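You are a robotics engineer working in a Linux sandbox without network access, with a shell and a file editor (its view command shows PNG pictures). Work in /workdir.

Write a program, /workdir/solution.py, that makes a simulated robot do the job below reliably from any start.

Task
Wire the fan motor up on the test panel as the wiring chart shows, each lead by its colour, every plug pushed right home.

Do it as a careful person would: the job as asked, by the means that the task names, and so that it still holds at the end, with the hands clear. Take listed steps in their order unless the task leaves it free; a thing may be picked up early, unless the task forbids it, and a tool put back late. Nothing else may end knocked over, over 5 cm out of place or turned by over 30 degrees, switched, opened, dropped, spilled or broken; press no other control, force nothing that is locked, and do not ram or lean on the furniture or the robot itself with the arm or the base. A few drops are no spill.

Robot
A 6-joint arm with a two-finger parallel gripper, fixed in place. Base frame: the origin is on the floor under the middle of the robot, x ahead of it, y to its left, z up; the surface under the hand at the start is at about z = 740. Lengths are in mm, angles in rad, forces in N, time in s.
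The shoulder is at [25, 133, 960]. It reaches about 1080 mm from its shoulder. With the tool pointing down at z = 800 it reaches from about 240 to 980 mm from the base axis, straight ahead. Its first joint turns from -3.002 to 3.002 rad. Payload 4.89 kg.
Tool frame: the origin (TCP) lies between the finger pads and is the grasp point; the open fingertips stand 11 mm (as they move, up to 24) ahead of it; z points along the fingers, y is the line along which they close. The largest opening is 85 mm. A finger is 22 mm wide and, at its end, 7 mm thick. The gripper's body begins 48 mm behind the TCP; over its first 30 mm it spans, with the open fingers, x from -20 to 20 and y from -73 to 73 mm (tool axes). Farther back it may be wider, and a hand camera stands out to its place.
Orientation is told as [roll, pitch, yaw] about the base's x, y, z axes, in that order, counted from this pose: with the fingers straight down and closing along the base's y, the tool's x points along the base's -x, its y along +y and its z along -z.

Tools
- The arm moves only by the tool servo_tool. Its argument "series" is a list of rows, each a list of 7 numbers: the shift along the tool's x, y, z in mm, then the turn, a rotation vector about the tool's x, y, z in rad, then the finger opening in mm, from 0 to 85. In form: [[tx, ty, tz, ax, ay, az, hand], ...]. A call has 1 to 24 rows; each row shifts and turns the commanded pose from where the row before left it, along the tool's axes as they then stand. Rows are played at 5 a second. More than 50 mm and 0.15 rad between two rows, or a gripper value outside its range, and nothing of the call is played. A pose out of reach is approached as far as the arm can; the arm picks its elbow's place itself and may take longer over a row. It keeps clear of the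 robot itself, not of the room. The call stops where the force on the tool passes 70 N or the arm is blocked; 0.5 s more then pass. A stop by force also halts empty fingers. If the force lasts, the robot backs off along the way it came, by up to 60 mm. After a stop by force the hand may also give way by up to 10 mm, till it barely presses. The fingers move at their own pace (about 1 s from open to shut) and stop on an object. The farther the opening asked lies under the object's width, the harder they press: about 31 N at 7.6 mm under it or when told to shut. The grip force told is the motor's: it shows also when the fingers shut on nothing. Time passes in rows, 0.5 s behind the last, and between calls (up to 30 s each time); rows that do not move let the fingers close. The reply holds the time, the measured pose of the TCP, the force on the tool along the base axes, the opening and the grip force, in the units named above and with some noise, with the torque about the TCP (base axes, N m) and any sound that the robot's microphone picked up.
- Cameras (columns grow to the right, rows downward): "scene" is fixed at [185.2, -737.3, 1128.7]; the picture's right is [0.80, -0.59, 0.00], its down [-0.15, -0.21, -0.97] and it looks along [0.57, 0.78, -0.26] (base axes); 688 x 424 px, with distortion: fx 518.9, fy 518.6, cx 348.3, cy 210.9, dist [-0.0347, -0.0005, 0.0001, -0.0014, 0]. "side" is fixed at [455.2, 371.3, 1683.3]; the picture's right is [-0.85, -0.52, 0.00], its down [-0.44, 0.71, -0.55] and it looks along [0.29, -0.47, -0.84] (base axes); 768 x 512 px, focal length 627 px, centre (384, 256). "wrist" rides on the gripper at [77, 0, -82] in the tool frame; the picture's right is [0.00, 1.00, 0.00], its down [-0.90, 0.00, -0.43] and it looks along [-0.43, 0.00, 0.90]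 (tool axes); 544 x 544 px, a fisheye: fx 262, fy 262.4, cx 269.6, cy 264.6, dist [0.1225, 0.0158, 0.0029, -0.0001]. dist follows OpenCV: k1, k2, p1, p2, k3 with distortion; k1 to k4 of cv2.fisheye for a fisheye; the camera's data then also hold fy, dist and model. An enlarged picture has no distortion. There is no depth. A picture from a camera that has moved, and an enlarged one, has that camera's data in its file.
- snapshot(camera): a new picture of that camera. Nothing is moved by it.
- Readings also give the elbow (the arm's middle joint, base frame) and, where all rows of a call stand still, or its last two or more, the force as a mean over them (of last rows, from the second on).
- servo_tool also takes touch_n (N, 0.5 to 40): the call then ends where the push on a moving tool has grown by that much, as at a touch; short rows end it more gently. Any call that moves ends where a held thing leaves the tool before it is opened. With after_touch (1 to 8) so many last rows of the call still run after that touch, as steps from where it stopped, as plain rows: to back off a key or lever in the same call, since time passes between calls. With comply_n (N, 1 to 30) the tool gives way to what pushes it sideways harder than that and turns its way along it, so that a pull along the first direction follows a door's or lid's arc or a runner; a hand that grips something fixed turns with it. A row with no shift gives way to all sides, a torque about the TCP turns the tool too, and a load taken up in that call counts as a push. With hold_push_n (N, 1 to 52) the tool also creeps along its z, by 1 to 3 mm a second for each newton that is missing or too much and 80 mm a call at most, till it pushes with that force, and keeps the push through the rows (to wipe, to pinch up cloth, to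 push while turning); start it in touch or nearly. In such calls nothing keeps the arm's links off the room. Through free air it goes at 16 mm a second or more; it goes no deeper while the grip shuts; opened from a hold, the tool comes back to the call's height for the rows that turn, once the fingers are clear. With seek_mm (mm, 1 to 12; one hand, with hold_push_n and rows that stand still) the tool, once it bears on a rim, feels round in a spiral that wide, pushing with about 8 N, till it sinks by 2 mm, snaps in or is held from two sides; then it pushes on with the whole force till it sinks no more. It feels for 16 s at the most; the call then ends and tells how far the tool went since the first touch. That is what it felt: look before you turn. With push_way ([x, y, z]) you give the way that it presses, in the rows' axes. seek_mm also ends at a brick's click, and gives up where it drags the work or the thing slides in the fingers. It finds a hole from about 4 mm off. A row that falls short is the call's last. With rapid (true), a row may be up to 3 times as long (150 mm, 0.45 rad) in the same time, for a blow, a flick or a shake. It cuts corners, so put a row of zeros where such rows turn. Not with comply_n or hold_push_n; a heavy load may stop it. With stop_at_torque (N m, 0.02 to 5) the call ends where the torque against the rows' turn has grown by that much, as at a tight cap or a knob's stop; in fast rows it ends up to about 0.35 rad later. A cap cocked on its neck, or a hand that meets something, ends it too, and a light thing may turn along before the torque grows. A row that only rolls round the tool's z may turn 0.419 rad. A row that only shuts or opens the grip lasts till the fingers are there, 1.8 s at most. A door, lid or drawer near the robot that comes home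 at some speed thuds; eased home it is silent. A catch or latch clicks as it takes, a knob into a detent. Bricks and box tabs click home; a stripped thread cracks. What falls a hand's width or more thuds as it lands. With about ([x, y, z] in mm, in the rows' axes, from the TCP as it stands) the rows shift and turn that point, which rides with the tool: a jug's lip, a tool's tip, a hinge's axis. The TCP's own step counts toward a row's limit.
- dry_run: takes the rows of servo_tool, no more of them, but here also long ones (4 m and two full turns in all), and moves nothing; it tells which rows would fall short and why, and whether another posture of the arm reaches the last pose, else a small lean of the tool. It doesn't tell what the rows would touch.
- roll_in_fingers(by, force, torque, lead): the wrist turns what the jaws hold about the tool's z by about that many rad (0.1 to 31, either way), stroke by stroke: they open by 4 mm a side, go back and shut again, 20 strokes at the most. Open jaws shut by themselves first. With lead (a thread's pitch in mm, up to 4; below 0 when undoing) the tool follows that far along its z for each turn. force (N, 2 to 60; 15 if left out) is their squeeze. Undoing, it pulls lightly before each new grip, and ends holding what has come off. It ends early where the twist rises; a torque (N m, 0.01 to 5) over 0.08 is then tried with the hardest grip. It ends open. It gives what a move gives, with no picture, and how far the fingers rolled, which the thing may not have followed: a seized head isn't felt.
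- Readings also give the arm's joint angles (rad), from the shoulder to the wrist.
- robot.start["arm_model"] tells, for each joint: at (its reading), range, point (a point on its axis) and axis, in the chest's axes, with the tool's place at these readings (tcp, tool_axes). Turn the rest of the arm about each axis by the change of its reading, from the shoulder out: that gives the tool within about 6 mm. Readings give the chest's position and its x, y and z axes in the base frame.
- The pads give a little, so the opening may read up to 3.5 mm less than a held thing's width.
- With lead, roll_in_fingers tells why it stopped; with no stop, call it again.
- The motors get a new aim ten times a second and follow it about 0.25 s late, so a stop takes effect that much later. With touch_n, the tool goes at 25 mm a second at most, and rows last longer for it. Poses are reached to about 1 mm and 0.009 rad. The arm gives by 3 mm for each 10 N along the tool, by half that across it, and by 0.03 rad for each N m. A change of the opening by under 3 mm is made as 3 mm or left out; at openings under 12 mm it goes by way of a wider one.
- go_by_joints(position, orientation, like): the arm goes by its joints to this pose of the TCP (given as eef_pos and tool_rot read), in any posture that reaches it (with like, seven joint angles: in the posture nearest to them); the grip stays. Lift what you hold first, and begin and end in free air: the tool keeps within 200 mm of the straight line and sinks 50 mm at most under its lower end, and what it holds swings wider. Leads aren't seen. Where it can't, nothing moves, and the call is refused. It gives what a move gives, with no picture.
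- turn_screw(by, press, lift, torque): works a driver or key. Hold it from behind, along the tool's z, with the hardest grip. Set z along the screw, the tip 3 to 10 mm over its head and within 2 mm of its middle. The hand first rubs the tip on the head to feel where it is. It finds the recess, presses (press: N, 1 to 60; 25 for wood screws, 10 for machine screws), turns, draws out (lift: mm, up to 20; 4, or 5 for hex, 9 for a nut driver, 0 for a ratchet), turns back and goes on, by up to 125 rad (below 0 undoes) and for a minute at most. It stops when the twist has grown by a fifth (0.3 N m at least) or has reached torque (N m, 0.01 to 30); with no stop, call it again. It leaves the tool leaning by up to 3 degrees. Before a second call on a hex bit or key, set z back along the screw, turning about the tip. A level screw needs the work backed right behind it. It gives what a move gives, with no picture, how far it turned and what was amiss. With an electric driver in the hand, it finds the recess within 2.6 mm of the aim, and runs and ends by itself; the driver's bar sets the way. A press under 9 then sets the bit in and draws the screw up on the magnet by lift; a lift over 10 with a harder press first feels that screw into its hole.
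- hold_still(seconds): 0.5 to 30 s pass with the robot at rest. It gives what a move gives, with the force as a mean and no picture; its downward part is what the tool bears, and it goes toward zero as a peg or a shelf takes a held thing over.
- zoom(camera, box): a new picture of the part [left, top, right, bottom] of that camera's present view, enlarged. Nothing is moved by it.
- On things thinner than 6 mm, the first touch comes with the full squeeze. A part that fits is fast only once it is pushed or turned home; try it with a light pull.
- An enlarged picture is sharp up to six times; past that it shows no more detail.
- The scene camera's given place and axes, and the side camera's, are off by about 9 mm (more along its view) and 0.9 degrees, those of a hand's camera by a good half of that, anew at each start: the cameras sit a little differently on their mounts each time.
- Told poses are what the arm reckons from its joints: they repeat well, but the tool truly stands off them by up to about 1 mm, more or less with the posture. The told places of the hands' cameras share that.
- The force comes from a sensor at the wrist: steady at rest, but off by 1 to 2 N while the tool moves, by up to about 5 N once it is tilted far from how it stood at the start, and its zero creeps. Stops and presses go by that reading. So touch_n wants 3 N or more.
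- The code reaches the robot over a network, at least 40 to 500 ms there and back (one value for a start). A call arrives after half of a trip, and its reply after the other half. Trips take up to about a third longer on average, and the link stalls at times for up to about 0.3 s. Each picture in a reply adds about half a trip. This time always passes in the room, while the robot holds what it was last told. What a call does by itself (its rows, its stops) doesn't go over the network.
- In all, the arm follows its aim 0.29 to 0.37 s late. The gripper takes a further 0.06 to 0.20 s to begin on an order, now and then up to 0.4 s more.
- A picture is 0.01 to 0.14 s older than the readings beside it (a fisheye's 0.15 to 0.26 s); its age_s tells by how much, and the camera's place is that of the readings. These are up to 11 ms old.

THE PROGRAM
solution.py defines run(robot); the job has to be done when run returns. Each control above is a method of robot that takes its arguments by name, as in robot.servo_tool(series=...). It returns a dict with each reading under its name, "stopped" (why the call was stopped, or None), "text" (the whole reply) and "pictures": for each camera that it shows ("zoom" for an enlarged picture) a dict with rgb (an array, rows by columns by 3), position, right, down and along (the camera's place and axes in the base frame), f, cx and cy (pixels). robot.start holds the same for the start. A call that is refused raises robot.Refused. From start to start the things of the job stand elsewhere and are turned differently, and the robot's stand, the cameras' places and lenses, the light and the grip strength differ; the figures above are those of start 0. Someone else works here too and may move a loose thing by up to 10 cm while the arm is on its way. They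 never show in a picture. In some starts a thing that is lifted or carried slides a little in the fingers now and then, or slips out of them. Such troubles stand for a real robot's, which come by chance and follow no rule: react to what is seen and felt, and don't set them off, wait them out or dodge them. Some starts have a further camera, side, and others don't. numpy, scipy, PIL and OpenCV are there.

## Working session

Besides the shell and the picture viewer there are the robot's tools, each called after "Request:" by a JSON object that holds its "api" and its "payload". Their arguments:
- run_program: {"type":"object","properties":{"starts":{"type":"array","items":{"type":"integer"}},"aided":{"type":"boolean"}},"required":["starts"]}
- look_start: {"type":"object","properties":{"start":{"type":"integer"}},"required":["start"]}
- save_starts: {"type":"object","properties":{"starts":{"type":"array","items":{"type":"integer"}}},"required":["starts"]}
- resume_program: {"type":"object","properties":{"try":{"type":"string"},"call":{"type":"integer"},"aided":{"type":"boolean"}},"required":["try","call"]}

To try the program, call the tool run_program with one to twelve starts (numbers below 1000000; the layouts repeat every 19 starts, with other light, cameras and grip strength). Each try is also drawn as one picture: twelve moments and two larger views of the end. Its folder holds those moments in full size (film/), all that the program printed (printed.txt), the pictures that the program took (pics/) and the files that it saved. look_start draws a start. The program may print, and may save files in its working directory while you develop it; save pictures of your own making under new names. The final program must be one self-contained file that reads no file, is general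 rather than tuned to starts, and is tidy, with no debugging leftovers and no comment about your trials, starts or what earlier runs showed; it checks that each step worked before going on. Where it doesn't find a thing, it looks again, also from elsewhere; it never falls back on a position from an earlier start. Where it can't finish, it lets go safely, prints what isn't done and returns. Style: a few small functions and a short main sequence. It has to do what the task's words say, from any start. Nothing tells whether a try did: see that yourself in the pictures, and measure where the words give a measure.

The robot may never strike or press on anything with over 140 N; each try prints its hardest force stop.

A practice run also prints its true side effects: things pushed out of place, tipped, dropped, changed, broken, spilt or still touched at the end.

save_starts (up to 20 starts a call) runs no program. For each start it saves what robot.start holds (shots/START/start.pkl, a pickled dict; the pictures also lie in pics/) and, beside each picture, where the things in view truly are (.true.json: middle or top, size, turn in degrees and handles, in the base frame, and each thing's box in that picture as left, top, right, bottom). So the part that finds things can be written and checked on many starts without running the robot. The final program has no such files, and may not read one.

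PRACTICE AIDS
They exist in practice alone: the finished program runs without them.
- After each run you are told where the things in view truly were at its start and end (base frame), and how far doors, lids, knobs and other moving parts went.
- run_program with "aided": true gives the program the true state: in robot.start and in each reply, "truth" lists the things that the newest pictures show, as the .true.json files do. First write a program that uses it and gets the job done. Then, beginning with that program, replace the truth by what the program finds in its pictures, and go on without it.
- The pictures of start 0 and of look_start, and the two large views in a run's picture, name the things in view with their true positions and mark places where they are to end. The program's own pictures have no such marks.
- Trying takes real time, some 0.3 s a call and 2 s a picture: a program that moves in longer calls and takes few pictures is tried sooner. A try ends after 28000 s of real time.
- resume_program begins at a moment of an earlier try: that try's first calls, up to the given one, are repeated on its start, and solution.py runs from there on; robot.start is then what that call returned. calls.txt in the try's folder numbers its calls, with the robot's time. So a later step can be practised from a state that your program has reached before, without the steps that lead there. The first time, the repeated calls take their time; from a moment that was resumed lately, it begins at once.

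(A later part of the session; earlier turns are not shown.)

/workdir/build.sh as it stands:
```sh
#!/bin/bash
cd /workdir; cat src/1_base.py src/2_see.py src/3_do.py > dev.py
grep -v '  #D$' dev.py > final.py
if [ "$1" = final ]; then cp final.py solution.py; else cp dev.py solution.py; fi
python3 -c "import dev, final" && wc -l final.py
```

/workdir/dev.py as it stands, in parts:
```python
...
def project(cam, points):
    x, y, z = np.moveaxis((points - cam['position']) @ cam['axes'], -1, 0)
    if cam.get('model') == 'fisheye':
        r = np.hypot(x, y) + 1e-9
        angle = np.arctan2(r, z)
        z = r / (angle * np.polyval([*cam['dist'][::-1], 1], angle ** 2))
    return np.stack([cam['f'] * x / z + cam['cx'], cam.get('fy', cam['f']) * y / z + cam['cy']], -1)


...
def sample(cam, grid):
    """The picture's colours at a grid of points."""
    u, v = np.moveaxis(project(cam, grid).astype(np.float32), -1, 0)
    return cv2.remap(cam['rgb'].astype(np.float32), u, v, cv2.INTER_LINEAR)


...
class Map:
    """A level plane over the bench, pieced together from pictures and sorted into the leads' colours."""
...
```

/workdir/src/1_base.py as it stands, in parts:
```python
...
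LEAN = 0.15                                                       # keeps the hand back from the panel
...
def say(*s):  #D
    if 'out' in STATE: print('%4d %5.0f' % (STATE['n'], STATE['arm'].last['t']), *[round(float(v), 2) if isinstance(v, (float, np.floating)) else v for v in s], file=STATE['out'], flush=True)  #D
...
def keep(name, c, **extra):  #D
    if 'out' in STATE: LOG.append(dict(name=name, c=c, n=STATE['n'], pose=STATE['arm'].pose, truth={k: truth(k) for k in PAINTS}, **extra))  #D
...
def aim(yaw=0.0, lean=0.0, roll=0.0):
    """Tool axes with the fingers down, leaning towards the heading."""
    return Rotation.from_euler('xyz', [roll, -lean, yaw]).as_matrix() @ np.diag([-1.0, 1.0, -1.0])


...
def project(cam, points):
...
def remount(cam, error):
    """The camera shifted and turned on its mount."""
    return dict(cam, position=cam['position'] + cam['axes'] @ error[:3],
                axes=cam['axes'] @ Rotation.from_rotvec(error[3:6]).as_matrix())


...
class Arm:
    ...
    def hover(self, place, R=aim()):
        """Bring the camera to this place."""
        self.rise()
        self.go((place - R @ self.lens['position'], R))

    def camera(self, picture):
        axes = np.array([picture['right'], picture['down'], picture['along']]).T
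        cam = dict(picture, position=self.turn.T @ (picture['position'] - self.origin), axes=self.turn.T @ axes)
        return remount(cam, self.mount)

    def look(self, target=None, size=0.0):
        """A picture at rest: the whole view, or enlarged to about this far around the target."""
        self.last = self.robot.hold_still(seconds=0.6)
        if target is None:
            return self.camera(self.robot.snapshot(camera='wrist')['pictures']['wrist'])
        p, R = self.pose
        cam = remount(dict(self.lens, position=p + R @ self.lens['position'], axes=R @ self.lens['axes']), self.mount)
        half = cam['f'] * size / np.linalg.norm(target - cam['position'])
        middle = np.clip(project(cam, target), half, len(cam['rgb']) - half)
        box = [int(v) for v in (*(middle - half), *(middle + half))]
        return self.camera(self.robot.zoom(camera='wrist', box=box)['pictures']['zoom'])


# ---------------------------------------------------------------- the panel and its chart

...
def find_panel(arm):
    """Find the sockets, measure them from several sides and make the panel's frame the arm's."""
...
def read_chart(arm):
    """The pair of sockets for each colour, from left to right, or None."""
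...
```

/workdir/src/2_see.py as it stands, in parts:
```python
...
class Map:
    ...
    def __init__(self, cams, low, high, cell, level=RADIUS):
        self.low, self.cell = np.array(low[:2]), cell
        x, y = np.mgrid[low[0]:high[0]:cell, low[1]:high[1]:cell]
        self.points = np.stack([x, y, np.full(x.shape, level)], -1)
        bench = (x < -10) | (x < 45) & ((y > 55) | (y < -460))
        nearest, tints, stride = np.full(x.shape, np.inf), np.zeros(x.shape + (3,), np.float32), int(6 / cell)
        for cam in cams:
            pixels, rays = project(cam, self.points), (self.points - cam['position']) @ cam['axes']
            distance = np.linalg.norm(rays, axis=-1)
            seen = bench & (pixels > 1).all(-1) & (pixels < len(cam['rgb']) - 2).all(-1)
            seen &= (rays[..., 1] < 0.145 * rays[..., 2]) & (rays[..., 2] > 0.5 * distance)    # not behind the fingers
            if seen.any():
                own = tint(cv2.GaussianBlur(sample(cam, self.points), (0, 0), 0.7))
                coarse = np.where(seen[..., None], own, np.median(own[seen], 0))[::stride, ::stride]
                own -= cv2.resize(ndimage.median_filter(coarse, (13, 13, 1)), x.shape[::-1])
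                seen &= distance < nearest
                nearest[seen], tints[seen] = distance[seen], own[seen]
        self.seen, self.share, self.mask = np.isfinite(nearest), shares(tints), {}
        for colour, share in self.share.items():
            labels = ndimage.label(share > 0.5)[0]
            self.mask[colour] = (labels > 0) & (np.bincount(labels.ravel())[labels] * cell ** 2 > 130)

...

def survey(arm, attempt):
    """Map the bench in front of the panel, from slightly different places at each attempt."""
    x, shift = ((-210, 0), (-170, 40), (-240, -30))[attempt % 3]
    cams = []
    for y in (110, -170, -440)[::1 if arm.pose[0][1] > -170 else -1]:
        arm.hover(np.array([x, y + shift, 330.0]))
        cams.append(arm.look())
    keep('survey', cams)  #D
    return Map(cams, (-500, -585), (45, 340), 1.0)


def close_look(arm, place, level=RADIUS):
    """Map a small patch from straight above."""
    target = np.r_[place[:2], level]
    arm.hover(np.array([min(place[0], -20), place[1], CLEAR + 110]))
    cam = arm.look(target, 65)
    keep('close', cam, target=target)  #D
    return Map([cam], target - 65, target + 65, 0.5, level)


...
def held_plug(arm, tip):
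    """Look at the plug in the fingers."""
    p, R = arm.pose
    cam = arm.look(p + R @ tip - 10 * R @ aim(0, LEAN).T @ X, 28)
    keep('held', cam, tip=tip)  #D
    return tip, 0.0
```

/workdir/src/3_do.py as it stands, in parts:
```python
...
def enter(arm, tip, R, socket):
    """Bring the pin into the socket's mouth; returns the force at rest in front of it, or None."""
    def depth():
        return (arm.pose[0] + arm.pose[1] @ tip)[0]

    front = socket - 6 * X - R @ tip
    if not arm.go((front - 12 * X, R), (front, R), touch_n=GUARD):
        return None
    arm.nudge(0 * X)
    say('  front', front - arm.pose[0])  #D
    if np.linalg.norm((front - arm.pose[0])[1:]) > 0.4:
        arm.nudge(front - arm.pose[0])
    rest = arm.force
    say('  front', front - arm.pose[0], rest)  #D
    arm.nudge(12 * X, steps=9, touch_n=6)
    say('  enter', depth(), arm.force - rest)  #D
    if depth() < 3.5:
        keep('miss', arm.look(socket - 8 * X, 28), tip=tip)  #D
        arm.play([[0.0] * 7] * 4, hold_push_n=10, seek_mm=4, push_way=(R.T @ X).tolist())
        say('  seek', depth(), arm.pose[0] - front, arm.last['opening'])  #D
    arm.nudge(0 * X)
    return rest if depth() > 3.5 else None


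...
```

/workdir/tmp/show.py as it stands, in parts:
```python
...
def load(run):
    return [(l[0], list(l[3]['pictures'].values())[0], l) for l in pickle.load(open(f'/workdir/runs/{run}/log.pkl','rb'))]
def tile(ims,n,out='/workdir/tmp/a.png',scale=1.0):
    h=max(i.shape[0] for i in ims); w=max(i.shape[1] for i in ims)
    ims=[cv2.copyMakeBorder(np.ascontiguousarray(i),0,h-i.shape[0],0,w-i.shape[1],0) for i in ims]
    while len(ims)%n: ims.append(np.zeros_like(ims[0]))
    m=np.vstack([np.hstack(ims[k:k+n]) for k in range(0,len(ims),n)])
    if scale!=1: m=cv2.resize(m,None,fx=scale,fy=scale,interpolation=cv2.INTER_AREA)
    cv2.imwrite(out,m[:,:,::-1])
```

View /workdir/runs/009_start0/film.png

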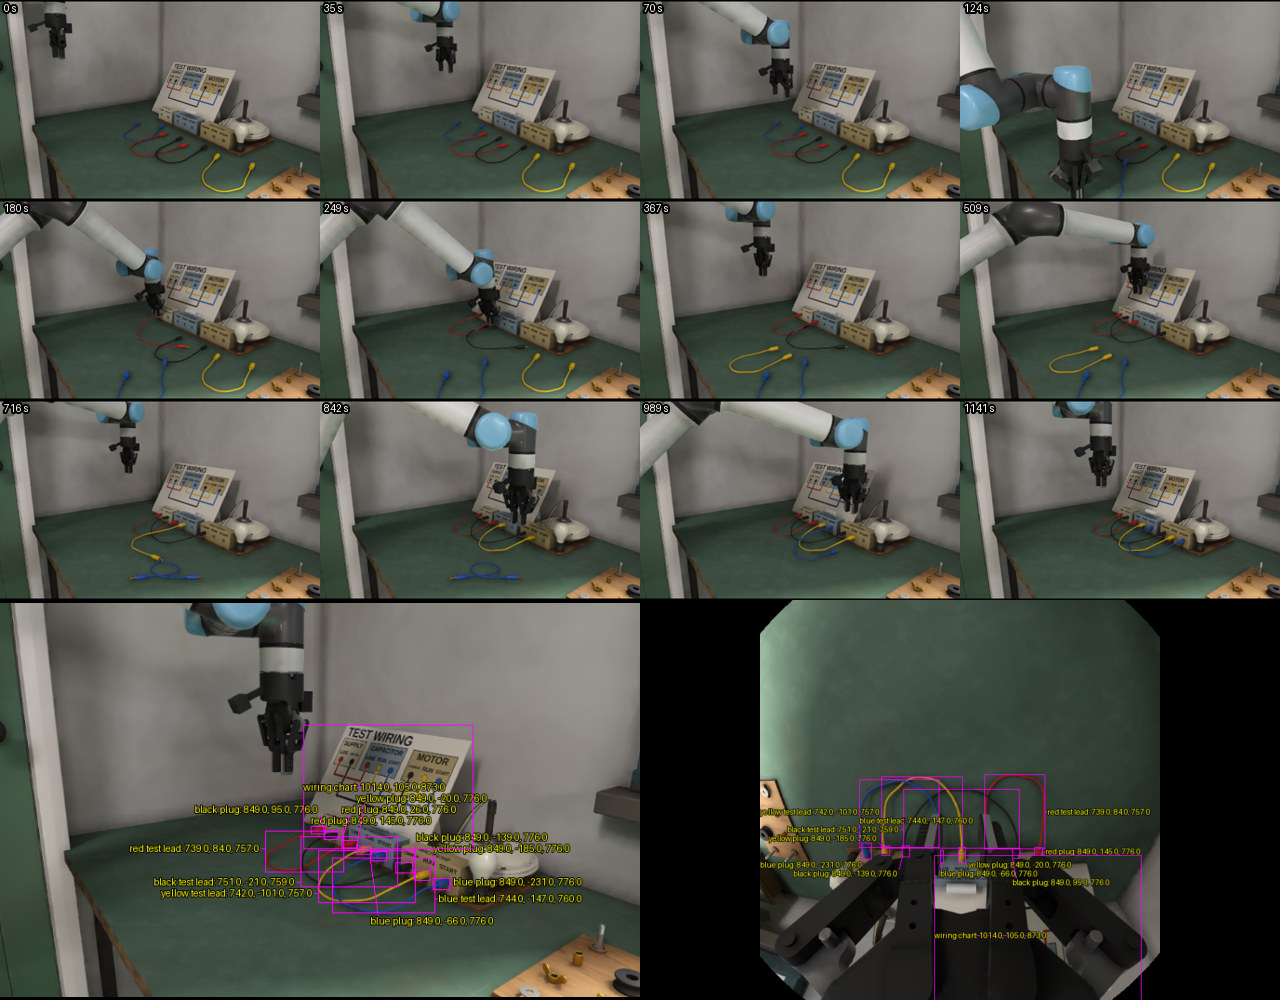

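```bash
cd /workdir; grep -v "    press \|plugs \|front\|the force on the tool changed" runs/009_start0/notes.txt | sed 's/array//g; s/np.float64//g' | cut -c1-190
```

```text
  21    26 adjust [ 0.4  2.1 -9.6] [-3.5 -9.3 -6.3] [858.9 145.  776.7] -0.31 50 0.15
  25    32 chart 78 [131 176 238 279 320 386 428 469] 2.51 [[73, 19, 17], [17, 18, 19], [78, 20, 19], [96, 82, 15], [21, 40, 83], [20, 20, 22], [99, 85, 16], [22, 41, 84]]
  25    32 == red 0 [0, 1]
  34    44   stretch 295.89 0
  34    44 == red 1 [0, 1]
  43    55   stretch 296.59 0
  43    55 == red 2 [0, 1]
  52    66   stretch 296.0 0
  52    66 move blue to [-345. -426.    0.] bend 1.0
  52    66   cable spots 53 26 [26, 25, 27, 24, 28, 23, 29, 22, 30, 21, 31, 20]
  55    71   cable 27 [-223.1  -42.1 -134.6] [-221.8  -42.1 -142.7] 0.81 True
  59    82   down -0.56 [ 0.3 -0.8 -0.1] [-0.2  0.5  1.5]
  61    85   shut 3.1 31.0 0.14 [ 0.3 -0.8 -0.6]
  68   129 == red 3 [0, 1]
  77   141   stretch 295.96 0
  80   146   truth [(([-103.9, -148. ,    6.3]), 6.0, 90), (([-101.8, -277. ,    6.3]), -3.0, 90)] True
  84   157   down -0.5 [ 0.1 -0.6 -0.2] [-0.5  0.1  1.5]
  86   160   shut 14.0 30.7 -0.0 [ 0.4 -0.4 -0.5]
  94   180   enter 4.94 [-3.2  1.   2.2]
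 104   193      ! snap 
 105   196     pressed True 2.96 [-11.3  -0.3   0.4]
 111   203   gap red 0.0 -0.5 0.5 1.91 [(([-9.9, -0. , 35.3]), 0.0, 90)]
 111   203 == red 4 [1]
 123   220   truth [(([-9.9, -0. , 35.3]), 0.0, 90), (([-111.8, -281. ,    6.3]), -48.0, 90)] True
 127   230   down -0.71 [-0.2 -1.6  2.4] [-0.7 -0.5  1.3]
 129   233   shut 14.0 29.9 -0.41 [ 0.4 -0.7  3. ]
 138   255   enter 4.97 [-3.3 -1.4  2.4]
 147   266      ! snap 
 148   269     pressed True 3.03 [-8.1 -0.  -0.6]
 154   277   gap red -119.0 -0.5 0.0 1.91 [(([  -9.9, -119. ,   35.3]), 0.0, 90)]
 154   277 == black 0 [0, 1]
 163   288   stretch 207.39 1
 163   288 move yellow to [-335. -236.    0.] bend -1.0
 163   288   cable spots 95 47 [47, 46, 48, 45, 49, 50, 51, 55, 56, 57, 58, 59]
 166   292   cable 47 [-211.5 -523.   102.6] [-212.8 -525.   108.4] 0.81 True
 170   303   down -0.48 [-0.7 -0.4  1.9] [0.  0.2 1.6]
 172   306   shut 3.5 30.8 -0.56 [-0. -0.  2.]
 179   352 == black 1 [0, 1]
 188   365 == black 2 [0, 1]
 197   376 == black 3 [0, 1]
 206   387   stretch 207.69 1
 209   392   truth [(([-31.9, -78. ,   6.3]), 22.0, 90), (([ -56.8, -326. ,    6.3]), -33.0, 90)] True
 213   403   down -0.51 [-1.2 -0.3  2.3] [ 0.4 -0.   1.5]
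 215   406   shut 14.0 30.5 -0.29 [0.1 0.8 2.4]
 223   422   enter 5.09 [-4.1 -0.1 -2.1]
 232   433      ! snap 
 233   436     pressed True 3.51 [-9.6  1.2 -0.5]
 239   443   gap black -284.0 -1.5 0.0 1.75 [(([  -9.8, -284. ,   35.3]), 0.0, 91)]
 239   443 == black 4 [0]
 251   459   truth [(([-32.9, -77. ,   6.3]), 19.0, 90), (([  -9.8, -284. ,   35.3]), 0.0, 91)] True
 255   469   down -0.61 [-0.8 -0.3  1.3] [ 0.9 -0.1  1.4]
 257   472   shut 14.0 30.5 -0.42 [-0.6 -0.2  2. ]
 265   488   enter 4.65 [-4.2 -0.4  2.7]
 274   500      ! snap 
 275   502     pressed True 3.75 [-9.8 -0.   0.1]
 281   510   gap black -50.0 -1.0 0.0 1.78 [(([ -9.9, -50. ,  35.3]), 0.0, 89)]
 281   510 == yellow 0 [0, 1]
 290   521   stretch 284.22 0
 290   521 move blue to [-200. -430.    0.] bend 1.0
 290   521   cable spots 44 22 [22, 21, 23, 20, 24, 19, 25, 18, 26, 17, 27, 16]
 293   524   cable 22 [-300.4 -411.2 -126.8] [-303.7 -409.2 -126.6] 0.81 True
 297   536   down -0.56 [ 0.  -0.5  0.1] [ 0.6 -0.1  1.5]
 299   538   shut 2.7 31.0 0.44 [-0.4 -0.4 -0.4]
 303   547      ! thud 
 303   549 == yellow 1 [0, 1]
 312   561   stretch 284.73 0
 312   561 move blue to [-200. -430.    0.] bend -1.0
 312   561   cable spots 50 25 [25, 24, 26, 23, 27, 22, 28, 21, 29, 20, 30, 19]
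 315   568   cable 24 [-255.  -439.8  -99.1] [-257.6 -435.8 -103.4] 0.8 True
 319   580   down -0.46 [ 0.1 -0.1 -0.1] [ 0.5 -0.8  1.6]
 321   582   shut 3.1 30.8 0.74 [ 0.  -0.4 -0.3]
 328   616 == yellow 2 [0, 1]
 337   628   stretch 284.19 0
 340   633   truth [(([-265.9, -197.1,    6.3]), -7.0, 90), (([-258.8, -273.1,    6.3]), 7.0, 90)] True
 344   644   down -0.61 [-0.1 -0.8  0.1] [ 0.3 -0.5  1.4]
 346   647   shut 14.0 30.5 -0.01 [-0.2 -0.7 -0.6]
 355   669   enter 5.21 [-4.1  1.   3. ]
 364   680      ! snap 
 365   683     pressed True 3.39 [-10.2   1.6   0.1]
 371   690   gap yellow -165.0 -0.5 0.5 1.92 [(([  -9.9, -165. ,   35.3]), 0.0, 90)]
 371   690 == yellow 3 [1]
 383   706   truth [(([  -9.9, -165. ,   35.3]), 0.0, 90), (([-240.8, -298.1,    6.3]), -76.0, 90)] False
 383   706 == yellow 4 [1]
 392   716 move end yellow
 392   716   cable spots 90 72 [72, 71, 73, 70, 74, 69, 75, 68, 76, 67, 77, 66]
 395   722   cable 71 [-254.9 -242.6  -81.1] [-254.2 -240.6  -81.6] 0.87 True
 399   734   down -0.46 [-0.4 -0.3  0.1] [0.4 0.3 1.6]
 401   737   shut 3.1 30.7 0.64 [-0.2 -0.1 -0.3]
 405   749 == yellow 5 [1]
 417   766   truth [(([  -9.9, -165. ,   35.3]), 0.0, 90), (([-229.9, -195.1,    6.3]), -88.0, 90)] True
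 421   778   down -0.59 [-0.1 -0.4  0.8] [0.1 0.1 1.4]
 423   780   shut 14.0 30.6 0.51 [-0.4 -0.5  0.3]
 432   804   enter 5.34 [-2.4 -0.3  0.9]
 442   817      ! snap 
 443   820     pressed True 2.46 [-11.5  -0.8   0.6]
 449   827   gap yellow -330.0 -0.5 0.0 1.92 [(([  -9.8, -330. ,   35.3]), 0.0, 90)]
 449   827 == blue 0 [0, 1]
 458   838   stretch 329.95 0
 458   838 move blue to [-200. -405.    0.] bend 1.0
 458   838   cable spots 30 15 [12]
 461   844   cable 12 [-240.5 -401.3 -150.2] [-240.5 -400.7 -174. ] 0.74 True
 465   854   down -0.5 [-0.4 -0.4 -0.1] [-0.1  0.8  1.6]
 467   857   shut 3.1 31.0 0.71 [-0.3 -0.1 -0.6]
 474   887 == blue 1 [0, 1]
 483   900   stretch 369.7 0
 486   906   truth [(([-238.8, -493.1,    6.3]), 137.0, 89), (([-264.8, -442.1,    6.3]), 24.0, 90)] True
 490   921   down -0.82 [ 0.3 -0.3  0.1] [-0.3  0.2  1.2]
 492   924   shut 13.7 31.1 0.38 [ 0.1 -0.2 -0.2]
 500   948   enter 1.44 [-0.2  0.1 -0.6]
 503   949      !  stopped in row 4: it sank and bears again, or is held from two sides; the commanded pose i
 503   955   seek 12.45 [19.3  0.2 -0.2] 14.0
 510   963      ! snap 
 511   966     pressed True 2.35 [-15.5   0.4  -0.8]
 517   973   gap blue -211.0 -0.5 0.5 1.9 [(([  -9.9, -211. ,   35.3]), 180.0, 89)]
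 517   973 == blue 2 [1]
 529   990   truth [(([-105.8, -335. ,    6.3]), 185.0, 90), (([  -9.9, -211. ,   35.3]), 180.0, 89)] False
 529   990 == blue 3 [1]
 538  1001 move end blue
 538  1001   cable spots 88 70 [70, 69, 71, 68, 72, 67, 73, 66, 74, 65, 75, 64]
 541  1007   cable 70 [-170.2 -336.2   -8.8] [-170.2 -337.5   -4.6] 0.83 True
 545  1018   down -0.27 [-0.3 -0.5  0. ] [0.6 0.5 1.8]
 547  1021   shut 2.7 30.9 0.63 [-0.4 -0.3 -0.3]
 551  1033 == blue 4 [1]
 563  1050   truth [(([-226.8, -320.1,    6.3]), 103.0, 90), (([  -9.9, -211. ,   35.3]), 180.0, 90)] True
 567  1062   down -0.52 [-0.5 -1.1  0.7] [-0.3 -0.3  1.5]
 569  1065   shut 14.0 31.0 0.48 [-0.1 -0.8  0.3]
 578  1086   enter 5.68 [-2.7 -0.6  0.2]
 587  1097      ! snap 
 588  1100     pressed True 2.92 [-8.2  0.3 -0. ]
 594  1107   gap blue -376.0 -0.5 0.0 1.9 [(([  -9.8, -376. ,   35.3]), 180.0, 90)]
 594  1107 == final check
 597  1112   gap red 0.0 -0.5 0.5 1.9 [(([-9.9, -0. , 35.3]), 0.0, 90)]
 600  1116   gap red -119.0 -0.5 0.0 1.91 [(([  -9.9, -119. ,   35.3]), 0.0, 90)]
 603  1119   gap black -50.0 -1.0 0.0 1.81 [(([ -9.9, -50. ,  35.3]), 0.0, 90)]
 606  1124   gap black -284.0 -1.5 0.0 1.74 [(([  -9.8, -284. ,   35.3]), 0.0, 90)]
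 609  1127   gap yellow -165.0 -0.5 0.5 1.92 [(([  -9.9, -165. ,   35.3]), 0.0, 90)]
 612  1130   gap yellow -330.0 -0.5 0.5 1.91 [(([  -9.8, -330. ,   35.3]), 0.0, 90)]
 615  1134   gap blue -211.0 -0.5 0.0 1.9 [(([  -9.9, -211. ,   35.3]), 180.0, 90)]
 618  1137   gap blue -376.0 -0.5 0.0 1.9 [(([  -9.8, -376. ,   35.3]), 180.0, 90)]
```

```bash
cd /workdir; cat > tmp/lib.py <<'E'
import dev as S, numpy as np, cv2, pickle, sys, time
from tmp.show import tile
COL={'red':(255,0,0),'yellow':(255,255,0),'blue':(0,80,255),'black':(255,255,255)}
def log(run,name=None):
    L=pickle.load(open(f'/workdir/runs/{run}/log.pkl','rb'))['log']
    return [l for l in L if name is None or l['name']==name]
def up(im): return np.ascontiguousarray(im[::-1,::-1])
def classes(m): return up(sum(m.share[c][...,None]*np.array(COL[c])*(0.4+0.6*m.mask[c][...,None]) for c in COL).clip(0,255).astype(np.uint8))
def photo(m,cams):
    d=np.array([np.linalg.norm(m.points-c['position'],axis=-1) for c in cams]).argmin(0)
    return up(np.choose(d[...,None],[S.sample(c,m.points) for c in cams]).clip(0,255).astype(np.uint8))
def smap(l): return S.Map(l['c'],(-500,-585),(45,340),1.0)
def label(im,s): cv2.putText(im,str(s),(5,25),0,0.9,(255,255,255),2); return im
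E
cat > tmp/sv.py <<'E'
from tmp.lib import *
ims=[]; both=sys.argv[1]=='b'
for arg in sys.argv[2:]:
    run,ns=arg.split(':'); L=log(run,'survey')
    for n in ns.split(','):
        l=min(L,key=lambda l:abs(l['n']-int(n))); m=smap(l)
        ims.append(label(photo(m,l['c']),f"{run[4:]} {l['n']}"))
        if both: ims.append(classes(m))
tile(ims,4 if len(ims)>4 else 2,scale=0.5 if len(ims)>4 else 0.8)
E
python3 -m tmp.sv b 009_start0:34,77,290,312,458 009_start11:34,200,600,1000,1500; sed -n '/ 299 /,/ 303 /p' runs/009_start0/notes.txt | cut -c1-200
```

```text
 299   538   shut 2.7 31.0 0.44 [-0.4 -0.4 -0.4]
 303   547      ! thud 
```

View /workdir/tmp/a.png

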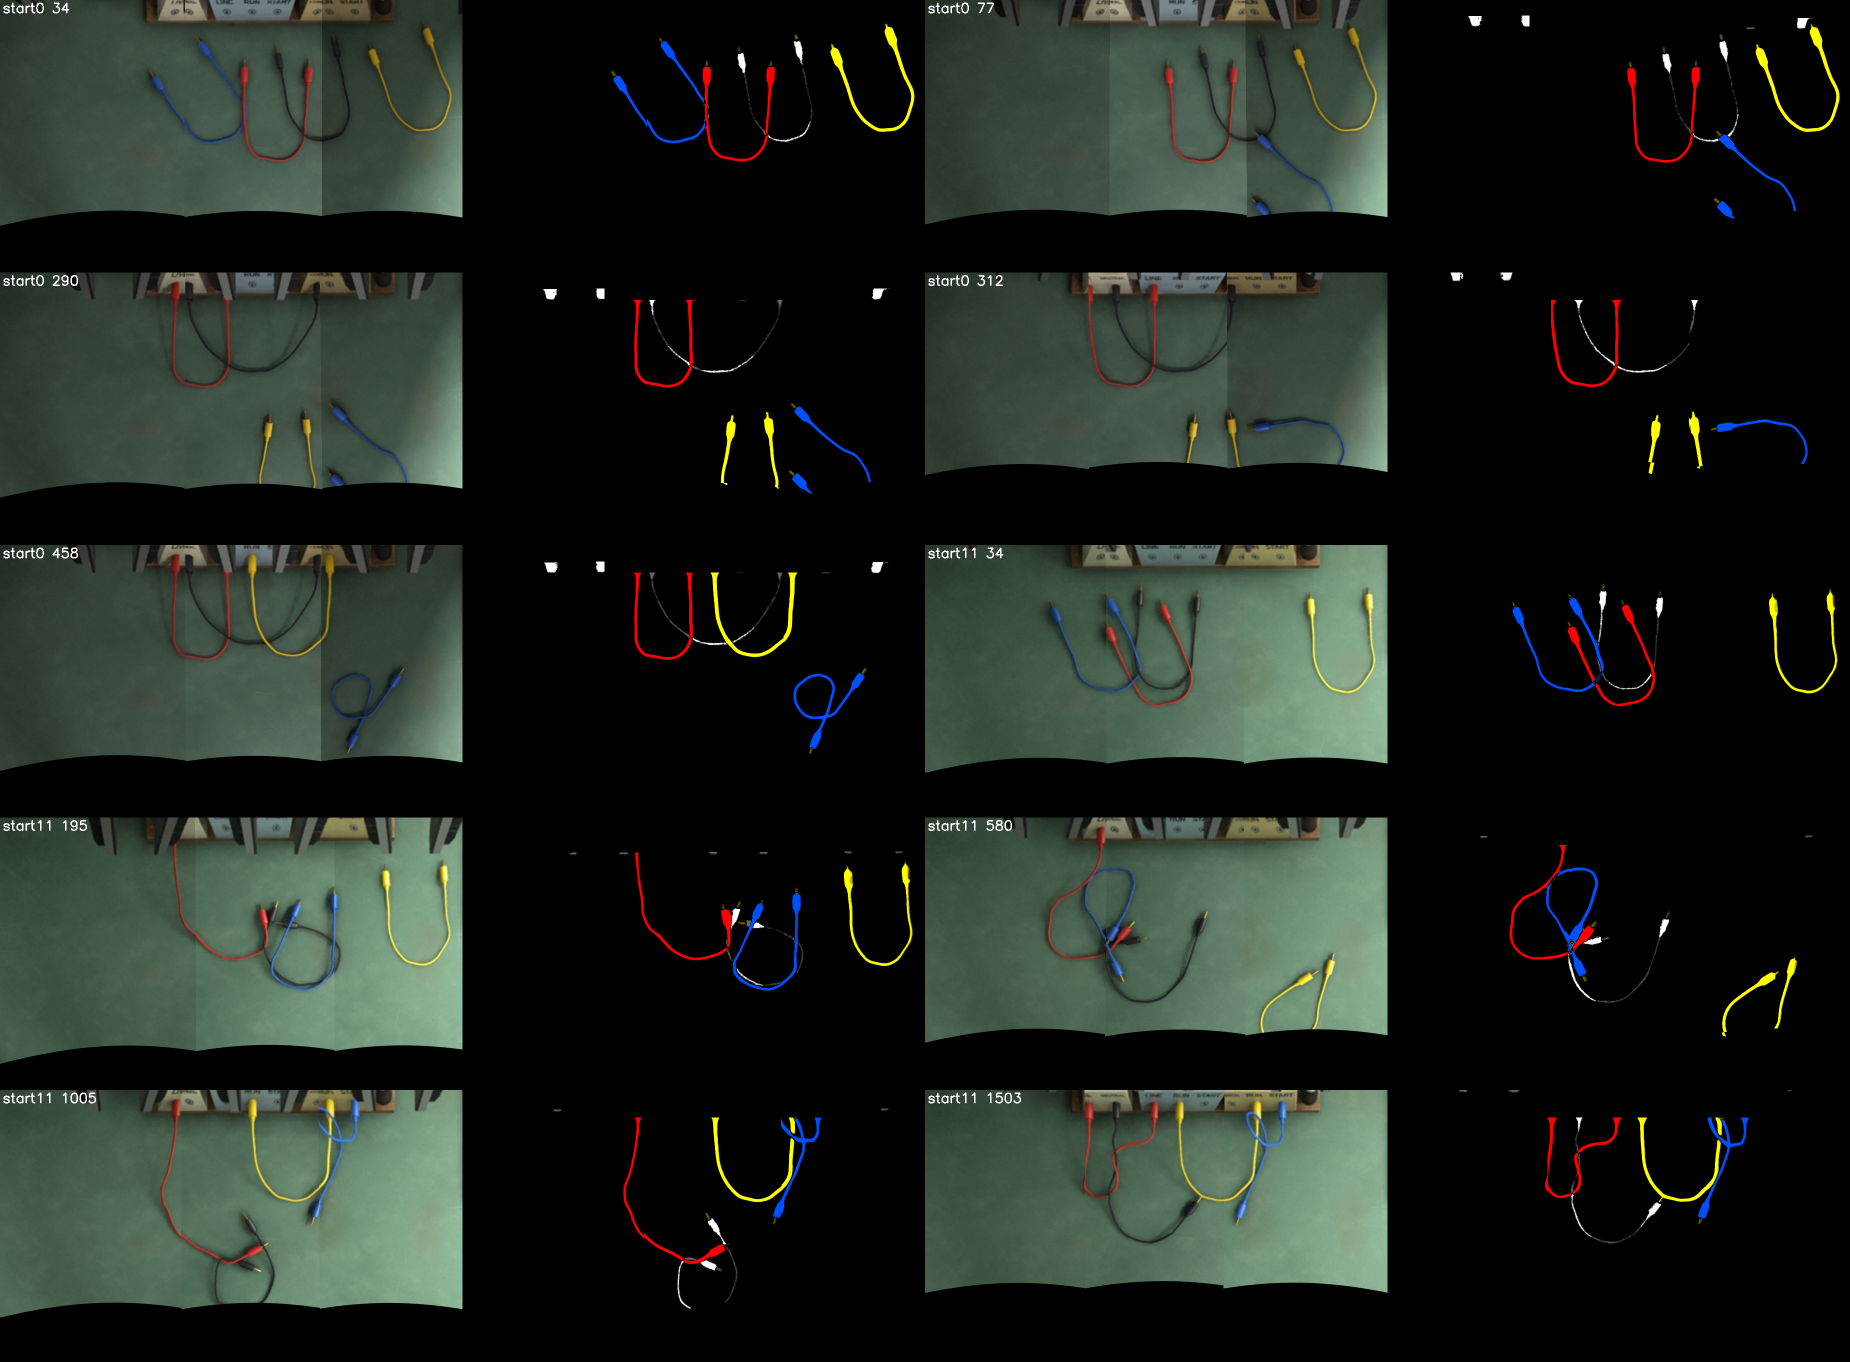

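```bash
cd /workdir; grep -v "    press \|plugs \|front\|gap\|stretch\|down\|spots\|truth\|enter\|snap" runs/009_start11/notes.txt | sed 's/array//g; s/np.float64//g' | cut -c1-120 | head -90; python3 - <<'E'
from tmp.lib import *
L=log('009_start11'); ims=[]
for l in L:
    if l['name']=='survey' and len(l['c'])==3: 
        ims.append((l['n'],label(photo(smap(l),l['c'])[20:450,150:],l['n'])))
    if l['name']=='film': ims.append((l['n'],label(cv2.resize(l['c']['rgb'][:430,:][::-1,::-1].copy(),(544,430)),l['n'])))
    if l['n']>720: break
out=[ims[0][1]]
for (n0,a),(n,b) in zip(ims,ims[1:]):
    if n-n0>13 or a.shape!=b.shape: out.append(b)
tile(out[:25],5,scale=0.48)
E
```

```text
  21    23 adjust [  7.4  -3.1 -10.5] [-6.9  5.1 -4.3] [760.6 194.9 776.1] -0.92 51 0.13
  25    28 chart 78 [128 172 233 274 315 380 421 462] 2.46 [[70, 18, 17], [16, 16, 17], [73, 19, 18], [91, 78, 14], [19,
  25    28 == red 0 [0, 1]
  34    39 == red 1 [0, 1]
  43    49 == red 2 [0, 1]
  52    60 move blue to [-200. -294.    0.] bend 1.0
  55    65   cable 28 [-211.8   34.  -147.3] [-209.2   33.4 -157.2] 0.81 True
  59    72      !  stopped in row 7: the force on the tool changed by as much as was asked; the commanded pos
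  61    77   shut 2.8 38.8 1.2 [0.1 0.7 0.3]
  66   115      !  stopped in row 1: the force on the tool changed by as much as was asked; the commanded pos
  68   119 == red 3 [0, 1]
  77   130 move blue to [-200. -299.    0.] bend -1.0
  80   135   cable 45 [-233.2 -324.7 -172.4] [-235.2 -324.  -175.8] 0.81 True
  84   142      !  stopped in row 7: the force on the tool changed by as much as was asked; the commanded pos
  86   147   shut 3.1 38.3 1.1 [0.  0.9 0.3]
  93   186 == red 4 [0, 1]
 105   201 == red 5 [0, 1]
 114   212 move red to [-200.  -60.    0.] bend 1.0
 117   217   cable 32 [-249.  -136.2 -132.4] [-251.  -134.2 -131.5] 0.83 True
 121   225      !  stopped in row 7: the force on the tool changed by as much as was asked; the commanded pos
 123   230   shut 2.8 38.9 1.39 [-0.5  1.2 -0.2]
 127   242 == red 6 [0, 1]
 143   266      !  stopped in row 7: the force on the tool changed by as much as was asked; the commanded pos
 145   271   shut 14.0 38.6 1.02 [0.6 0.6 0.5]
 154   290      !  stopped in row 9: the force on the tool changed by as much as was asked; the commanded pos
 157   293      !  stopped in row 4: it sank and bears again, or is held from two sides; the commanded pose i
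 157   298   seek 11.51 [18.   0.4  1.7] 14.0
 168   312     pressed True 2.69 [-18.6   1.5  -4.7]
 174   318 == red 7 [1]
 186   333 == red 8 [1]
 195   343 move end red
 198   348   cable 65 [-223.8 -182.8  -46.8] [-225.8 -174.8  -63.9] 0.75 False
 201   350   cable 71 [-196.2 -191.    -0. ] [-186.2 -192.3    5.8] 0.8 False
 204   352   cable 59 [-235.4 -155.5  -79.8] [-234.8 -147.5  -77. ] 0.77 True
 208   361      !  stopped in row 7: the force on the tool changed by as much as was asked; the commanded pos
 210   366   shut 3.1 38.6 1.33 [-0.1  0.5 -0.1]
 214   376 == red 9 [1]
 226   392 == red 10 [1]
 235   403 move end red
 238   408   cable 62 [-231.9 -100.2  -74.4] [-229.9  -99.5  -70.9] 0.84 True
 242   416      !  stopped in row 7: the force on the tool changed by as much as was asked; the commanded pos
 244   421   shut 3.1 39.3 1.2 [ 0.6  0.5 -0.4]
 248   433 == red 11 [1]
 260   448 == red 12 [1]
 269   458 move end red
 272   463   cable 70 [-230.3   -7.9  -72.5] [-229.6    0.1  -79.7] 0.75 True
 276   472      !  stopped in row 7: the force on the tool changed by as much as was asked; the commanded pos
 278   477   shut 2.5 39.3 1.19 [ 0.7  0.4 -0.1]
 280   479 == red 13 [1]
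 292   496 == red 14 [1]
 301   506 move end red
 304   512   cable 67 [-230.8  -10.3  -68.5] [-230.1   -3.7  -76.3] 0.75 True
 308   520      !  stopped in row 6: the force on the tool changed by as much as was asked; the commanded pos
 310   526   shut 2.5 39.3 0.17 [0.6 0.4 0.1]
 312   528 == red 15 [1]
 324   544 == black 0 [0, 1]
 333   555 move blue to [-330. -294.    0.] bend 1.0
 336   559   cable 45 [-260.  -178.5 -112.9] [-260.7 -177.2 -114.7] 0.79 False
 339   561   cable 42 [-251.3 -166.4 -133.4] [-256.  -168.4 -125.7] 0.77 True
 343   569      !  stopped in row 7: the force on the tool changed by as much as was asked; the commanded pos
 345   574   shut 2.5 38.5 1.27 [ 0.2 -0.   1. ]
 349   588      ! thud 
 349   589 == black 1 [0, 1]
 358   600 move blue to [-330. -294.    0.] bend 1.0
 361   604   cable 44 [-147.2  -31.2 -173.4] [-139.2  -31.8 -171.8] 0.74 True
 365   611      !  stopped in row 7: the force on the tool changed by as much as was asked; the commanded pos
 367   616   shut 2.5 39.0 1.3 [0.1 1.3 0.3]
 371   632      ! thud, thud 
 371   634 == black 2 [0, 1]
 380   643 == black 3 [0, 1]
 392   657 == black 4 [0, 1]
 401   669 == black 5 [0, 1]
 413   683 == black 6 [0, 1]
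 422   694 move black to [-200. -167.    0.] bend -1.0
 425   699   cable 18 [-231.5 -186.6  163.1] [-231.5 -185.9  164.6] 0.74 True
 429   706      !  stopped in row 7: the force on the tool changed by as much as was asked; the commanded pos
 431   711   shut 2.5 39.1 1.3 [0.4 0.9 0.7]
 435   719      ! thud 
 435   721 == black 7 [0, 1]
 447   735 == black 8 [0, 1]
 456   745 == black 9 [0, 1]
 468   759 == black 10 [0, 1]
 477   771 == black 11 [0, 1]
 489   785 == black 12 [0, 1]
 498   795 == black 13 [0, 1]
 510   810 == black 14 [0, 1]
 519   821 == black 15 [0, 1]
 531   836 == yellow 0 [0, 1]
 540   848 == yellow 1 [0, 1]
 549   859 == yellow 2 [0, 1]
```

View /workdir/tmp/a.png

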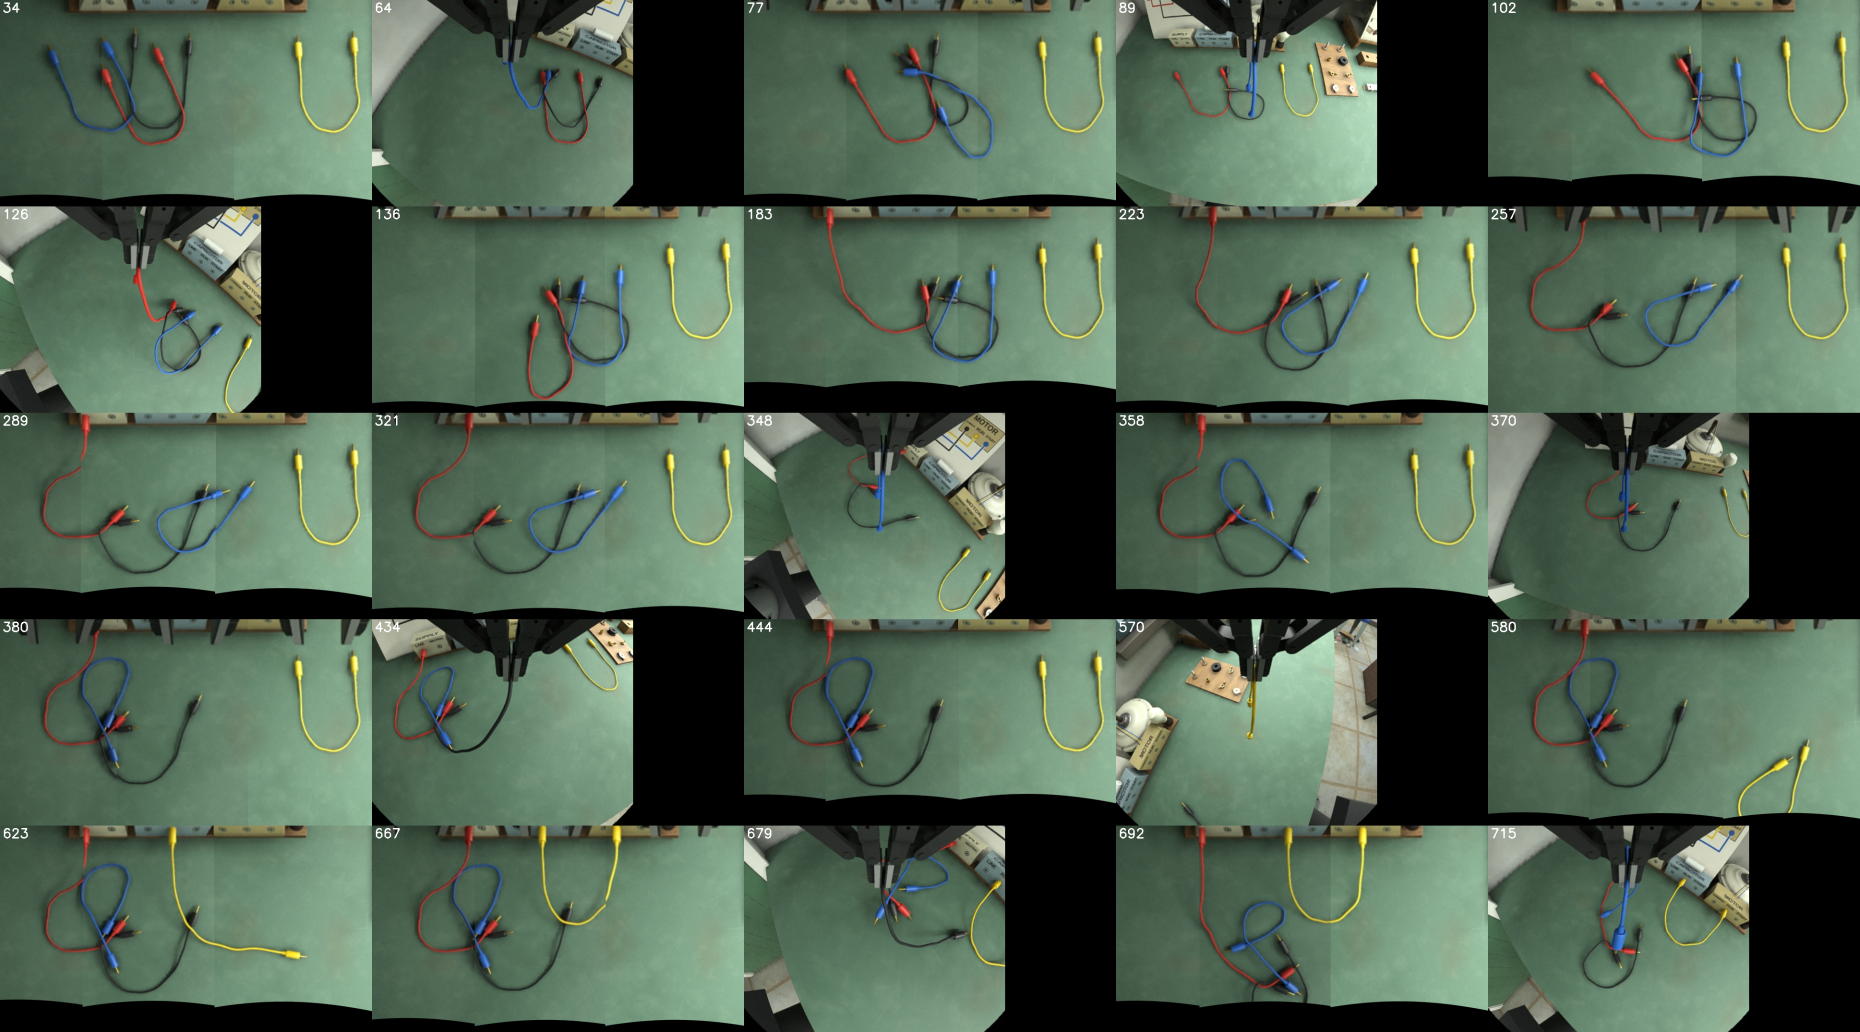

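```bash
cd /workdir; python3 - <<'E'
from tmp.lib import *
L=log('009_start11'); ims=[]
for l in L:
    if l['name']=='close' and l['n'] in (55,80,117,183,186,198,201,223,226,238,260,272,304): ims.append(label(up(l['c']['rgb']),l['n']))
    if l['name']=='film' and l['n']<130: ims.append(label(cv2.resize(up(l['c']['rgb'][130:370,110:350]),(544,544),interpolation=cv2.INTER_CUBIC),l['n']))
tile(ims[:12],4,scale=0.8)
E
```

```text
(no output)
```

View /workdir/tmp/a.png

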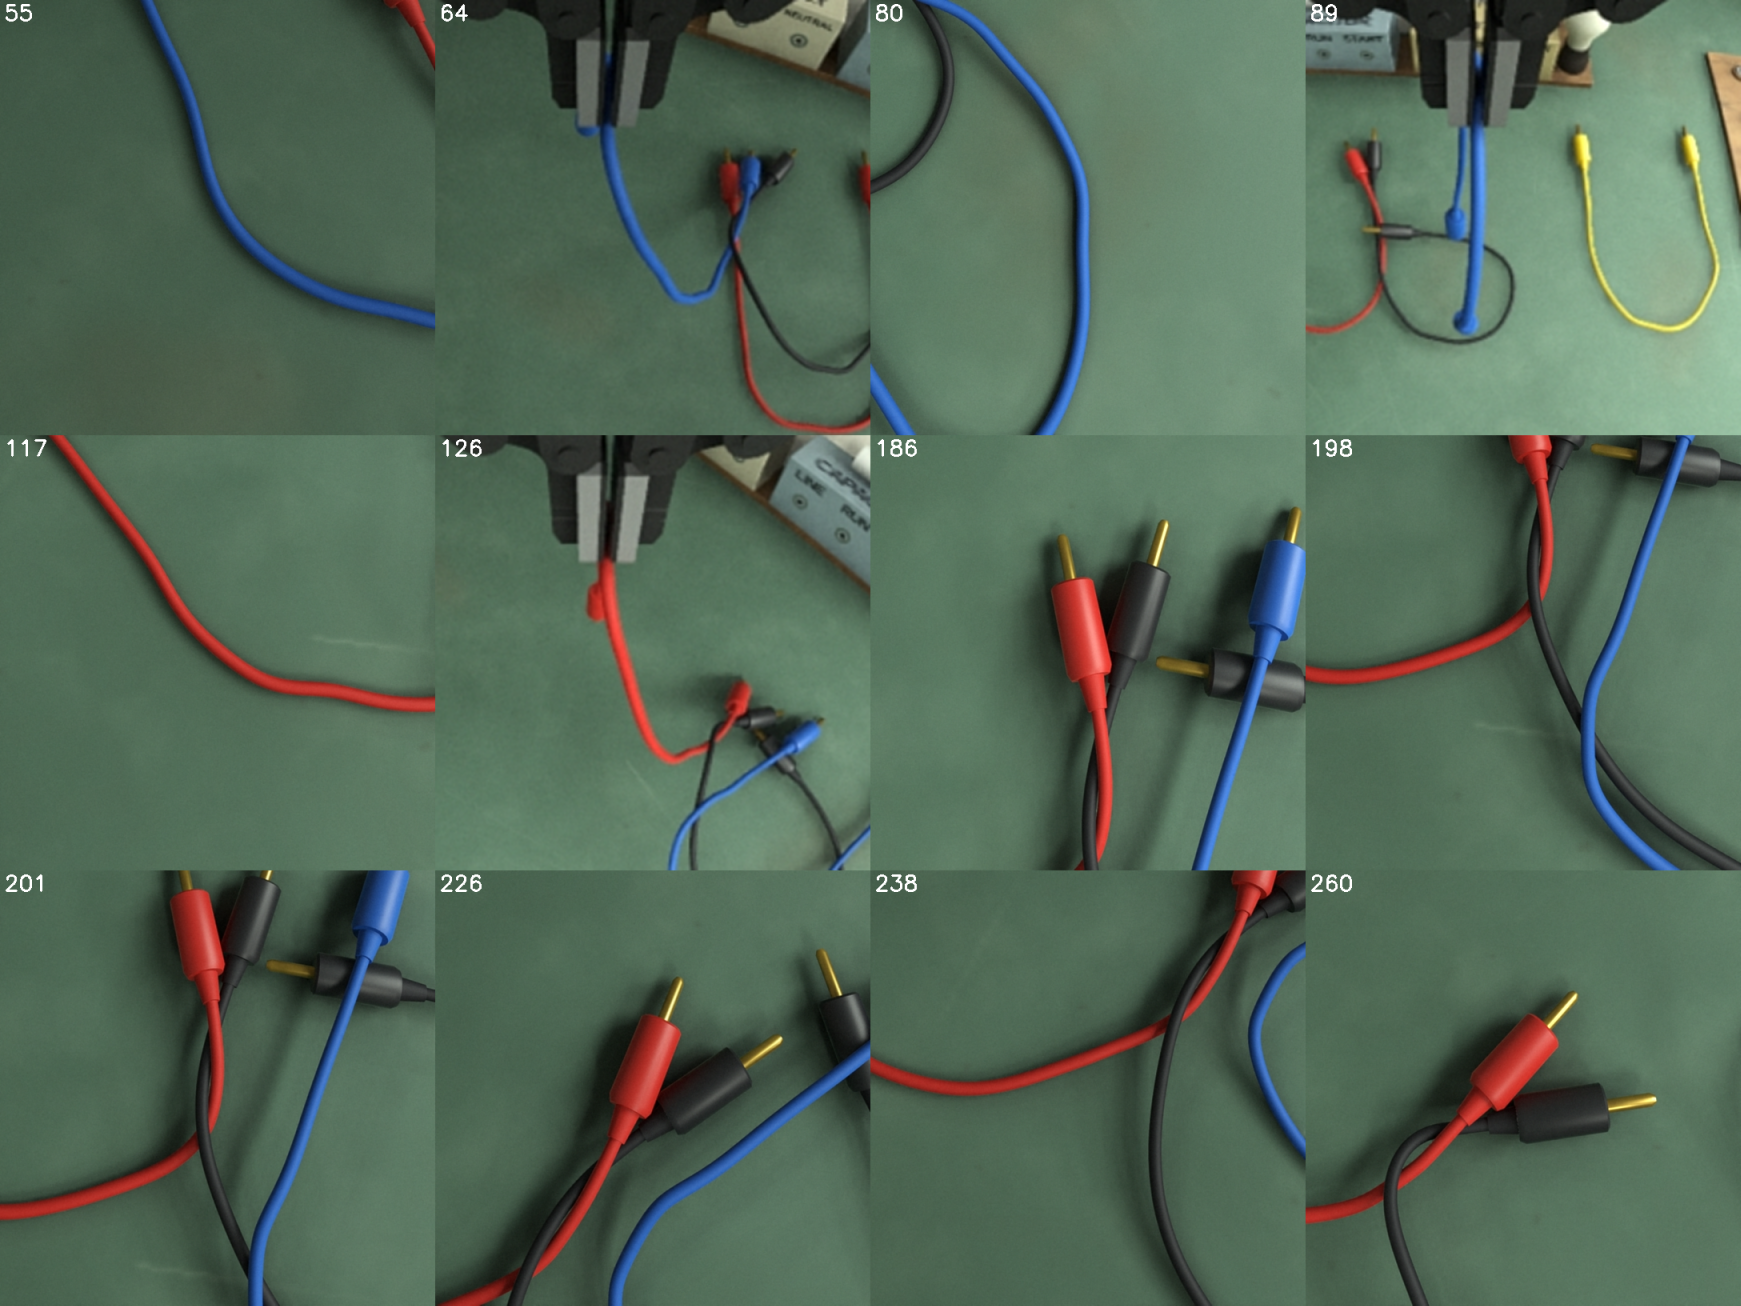

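```bash
cd /workdir; python3 - <<'E'
import re
s=open('src/2_see.py').read()
a=s.index('def survey('); b=s.index('def close_look(')
s=s[:a]+'''def survey(arm, attempt):
    """Map the bench in front of the panel, from a slightly different place at each attempt."""
    arm.hover(np.array([-275.0, (-150, -230, -70)[attempt % 3], 480]))
    cams = arm.zoom([np.array([x, y, 0.0]) for x in (-115, -370) for y in (180, -125, -430)], 175)
    keep('survey', cams)  #D
    return Map(cams, (-500, -585), (45, 340), 1.0)


'''+s[b:]
s=s.replace("cam = arm.look(target, 65)","cam, = arm.zoom([target], 65)").replace("cam = arm.look(p + R @ tip - 10 * R @ aim(0, LEAN).T @ X, 28)","cam, = arm.zoom([p + R @ (tip + 10 * X)], 28)")
s=s.replace("0.145 * rays","0.1 * rays")
open('src/2_see.py','w').write(s)
s=open('src/1_base.py').read()
a=s.index('    def look('); b=s.index('# ---------------------------------------------------------------- the panel')
s=s[:a]+'''    def look(self):
        self.last = self.robot.hold_still(seconds=0.6)
        return self.camera(self.robot.snapshot(camera='wrist')['pictures']['wrist'])

    def zoom(self, targets, size):
        """Enlarged pictures, each showing about this far around its target."""
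        self.last = self.robot.hold_still(seconds=0.6)
        (p, R), cams = self.pose, []
        cam = remount(dict(self.lens, position=p + R @ self.lens['position'], axes=R @ self.lens['axes']), self.mount)
        for target in targets:
            half = cam['f'] * size / np.linalg.norm(target - cam['position'])
            middle = np.clip(project(cam, target), half, len(cam['rgb']) - half)
            box = [int(v) for v in (*(middle - half), *(middle + half))]
            cams.append(self.camera(self.robot.zoom(camera='wrist', box=box)['pictures']['zoom']))
        return cams


'''+s[b:]
open('src/1_base.py','w').write(s)
s=open('src/3_do.py').read()
s=s.replace("keep('miss', arm.look(socket - 8 * X, 28), tip=tip)","keep('miss', arm.zoom([socket - 8 * X], 28)[0], tip=tip)")
open('src/3_do.py','w').write(s)
E
./build.sh; cat >> solution.py <<'E'
def main(arm):
    say(find_panel(arm) and read_chart(arm)); arm.hand=0; survey(arm,0); say(arm.last['opening'])
E
```

```text
701 final.py
```

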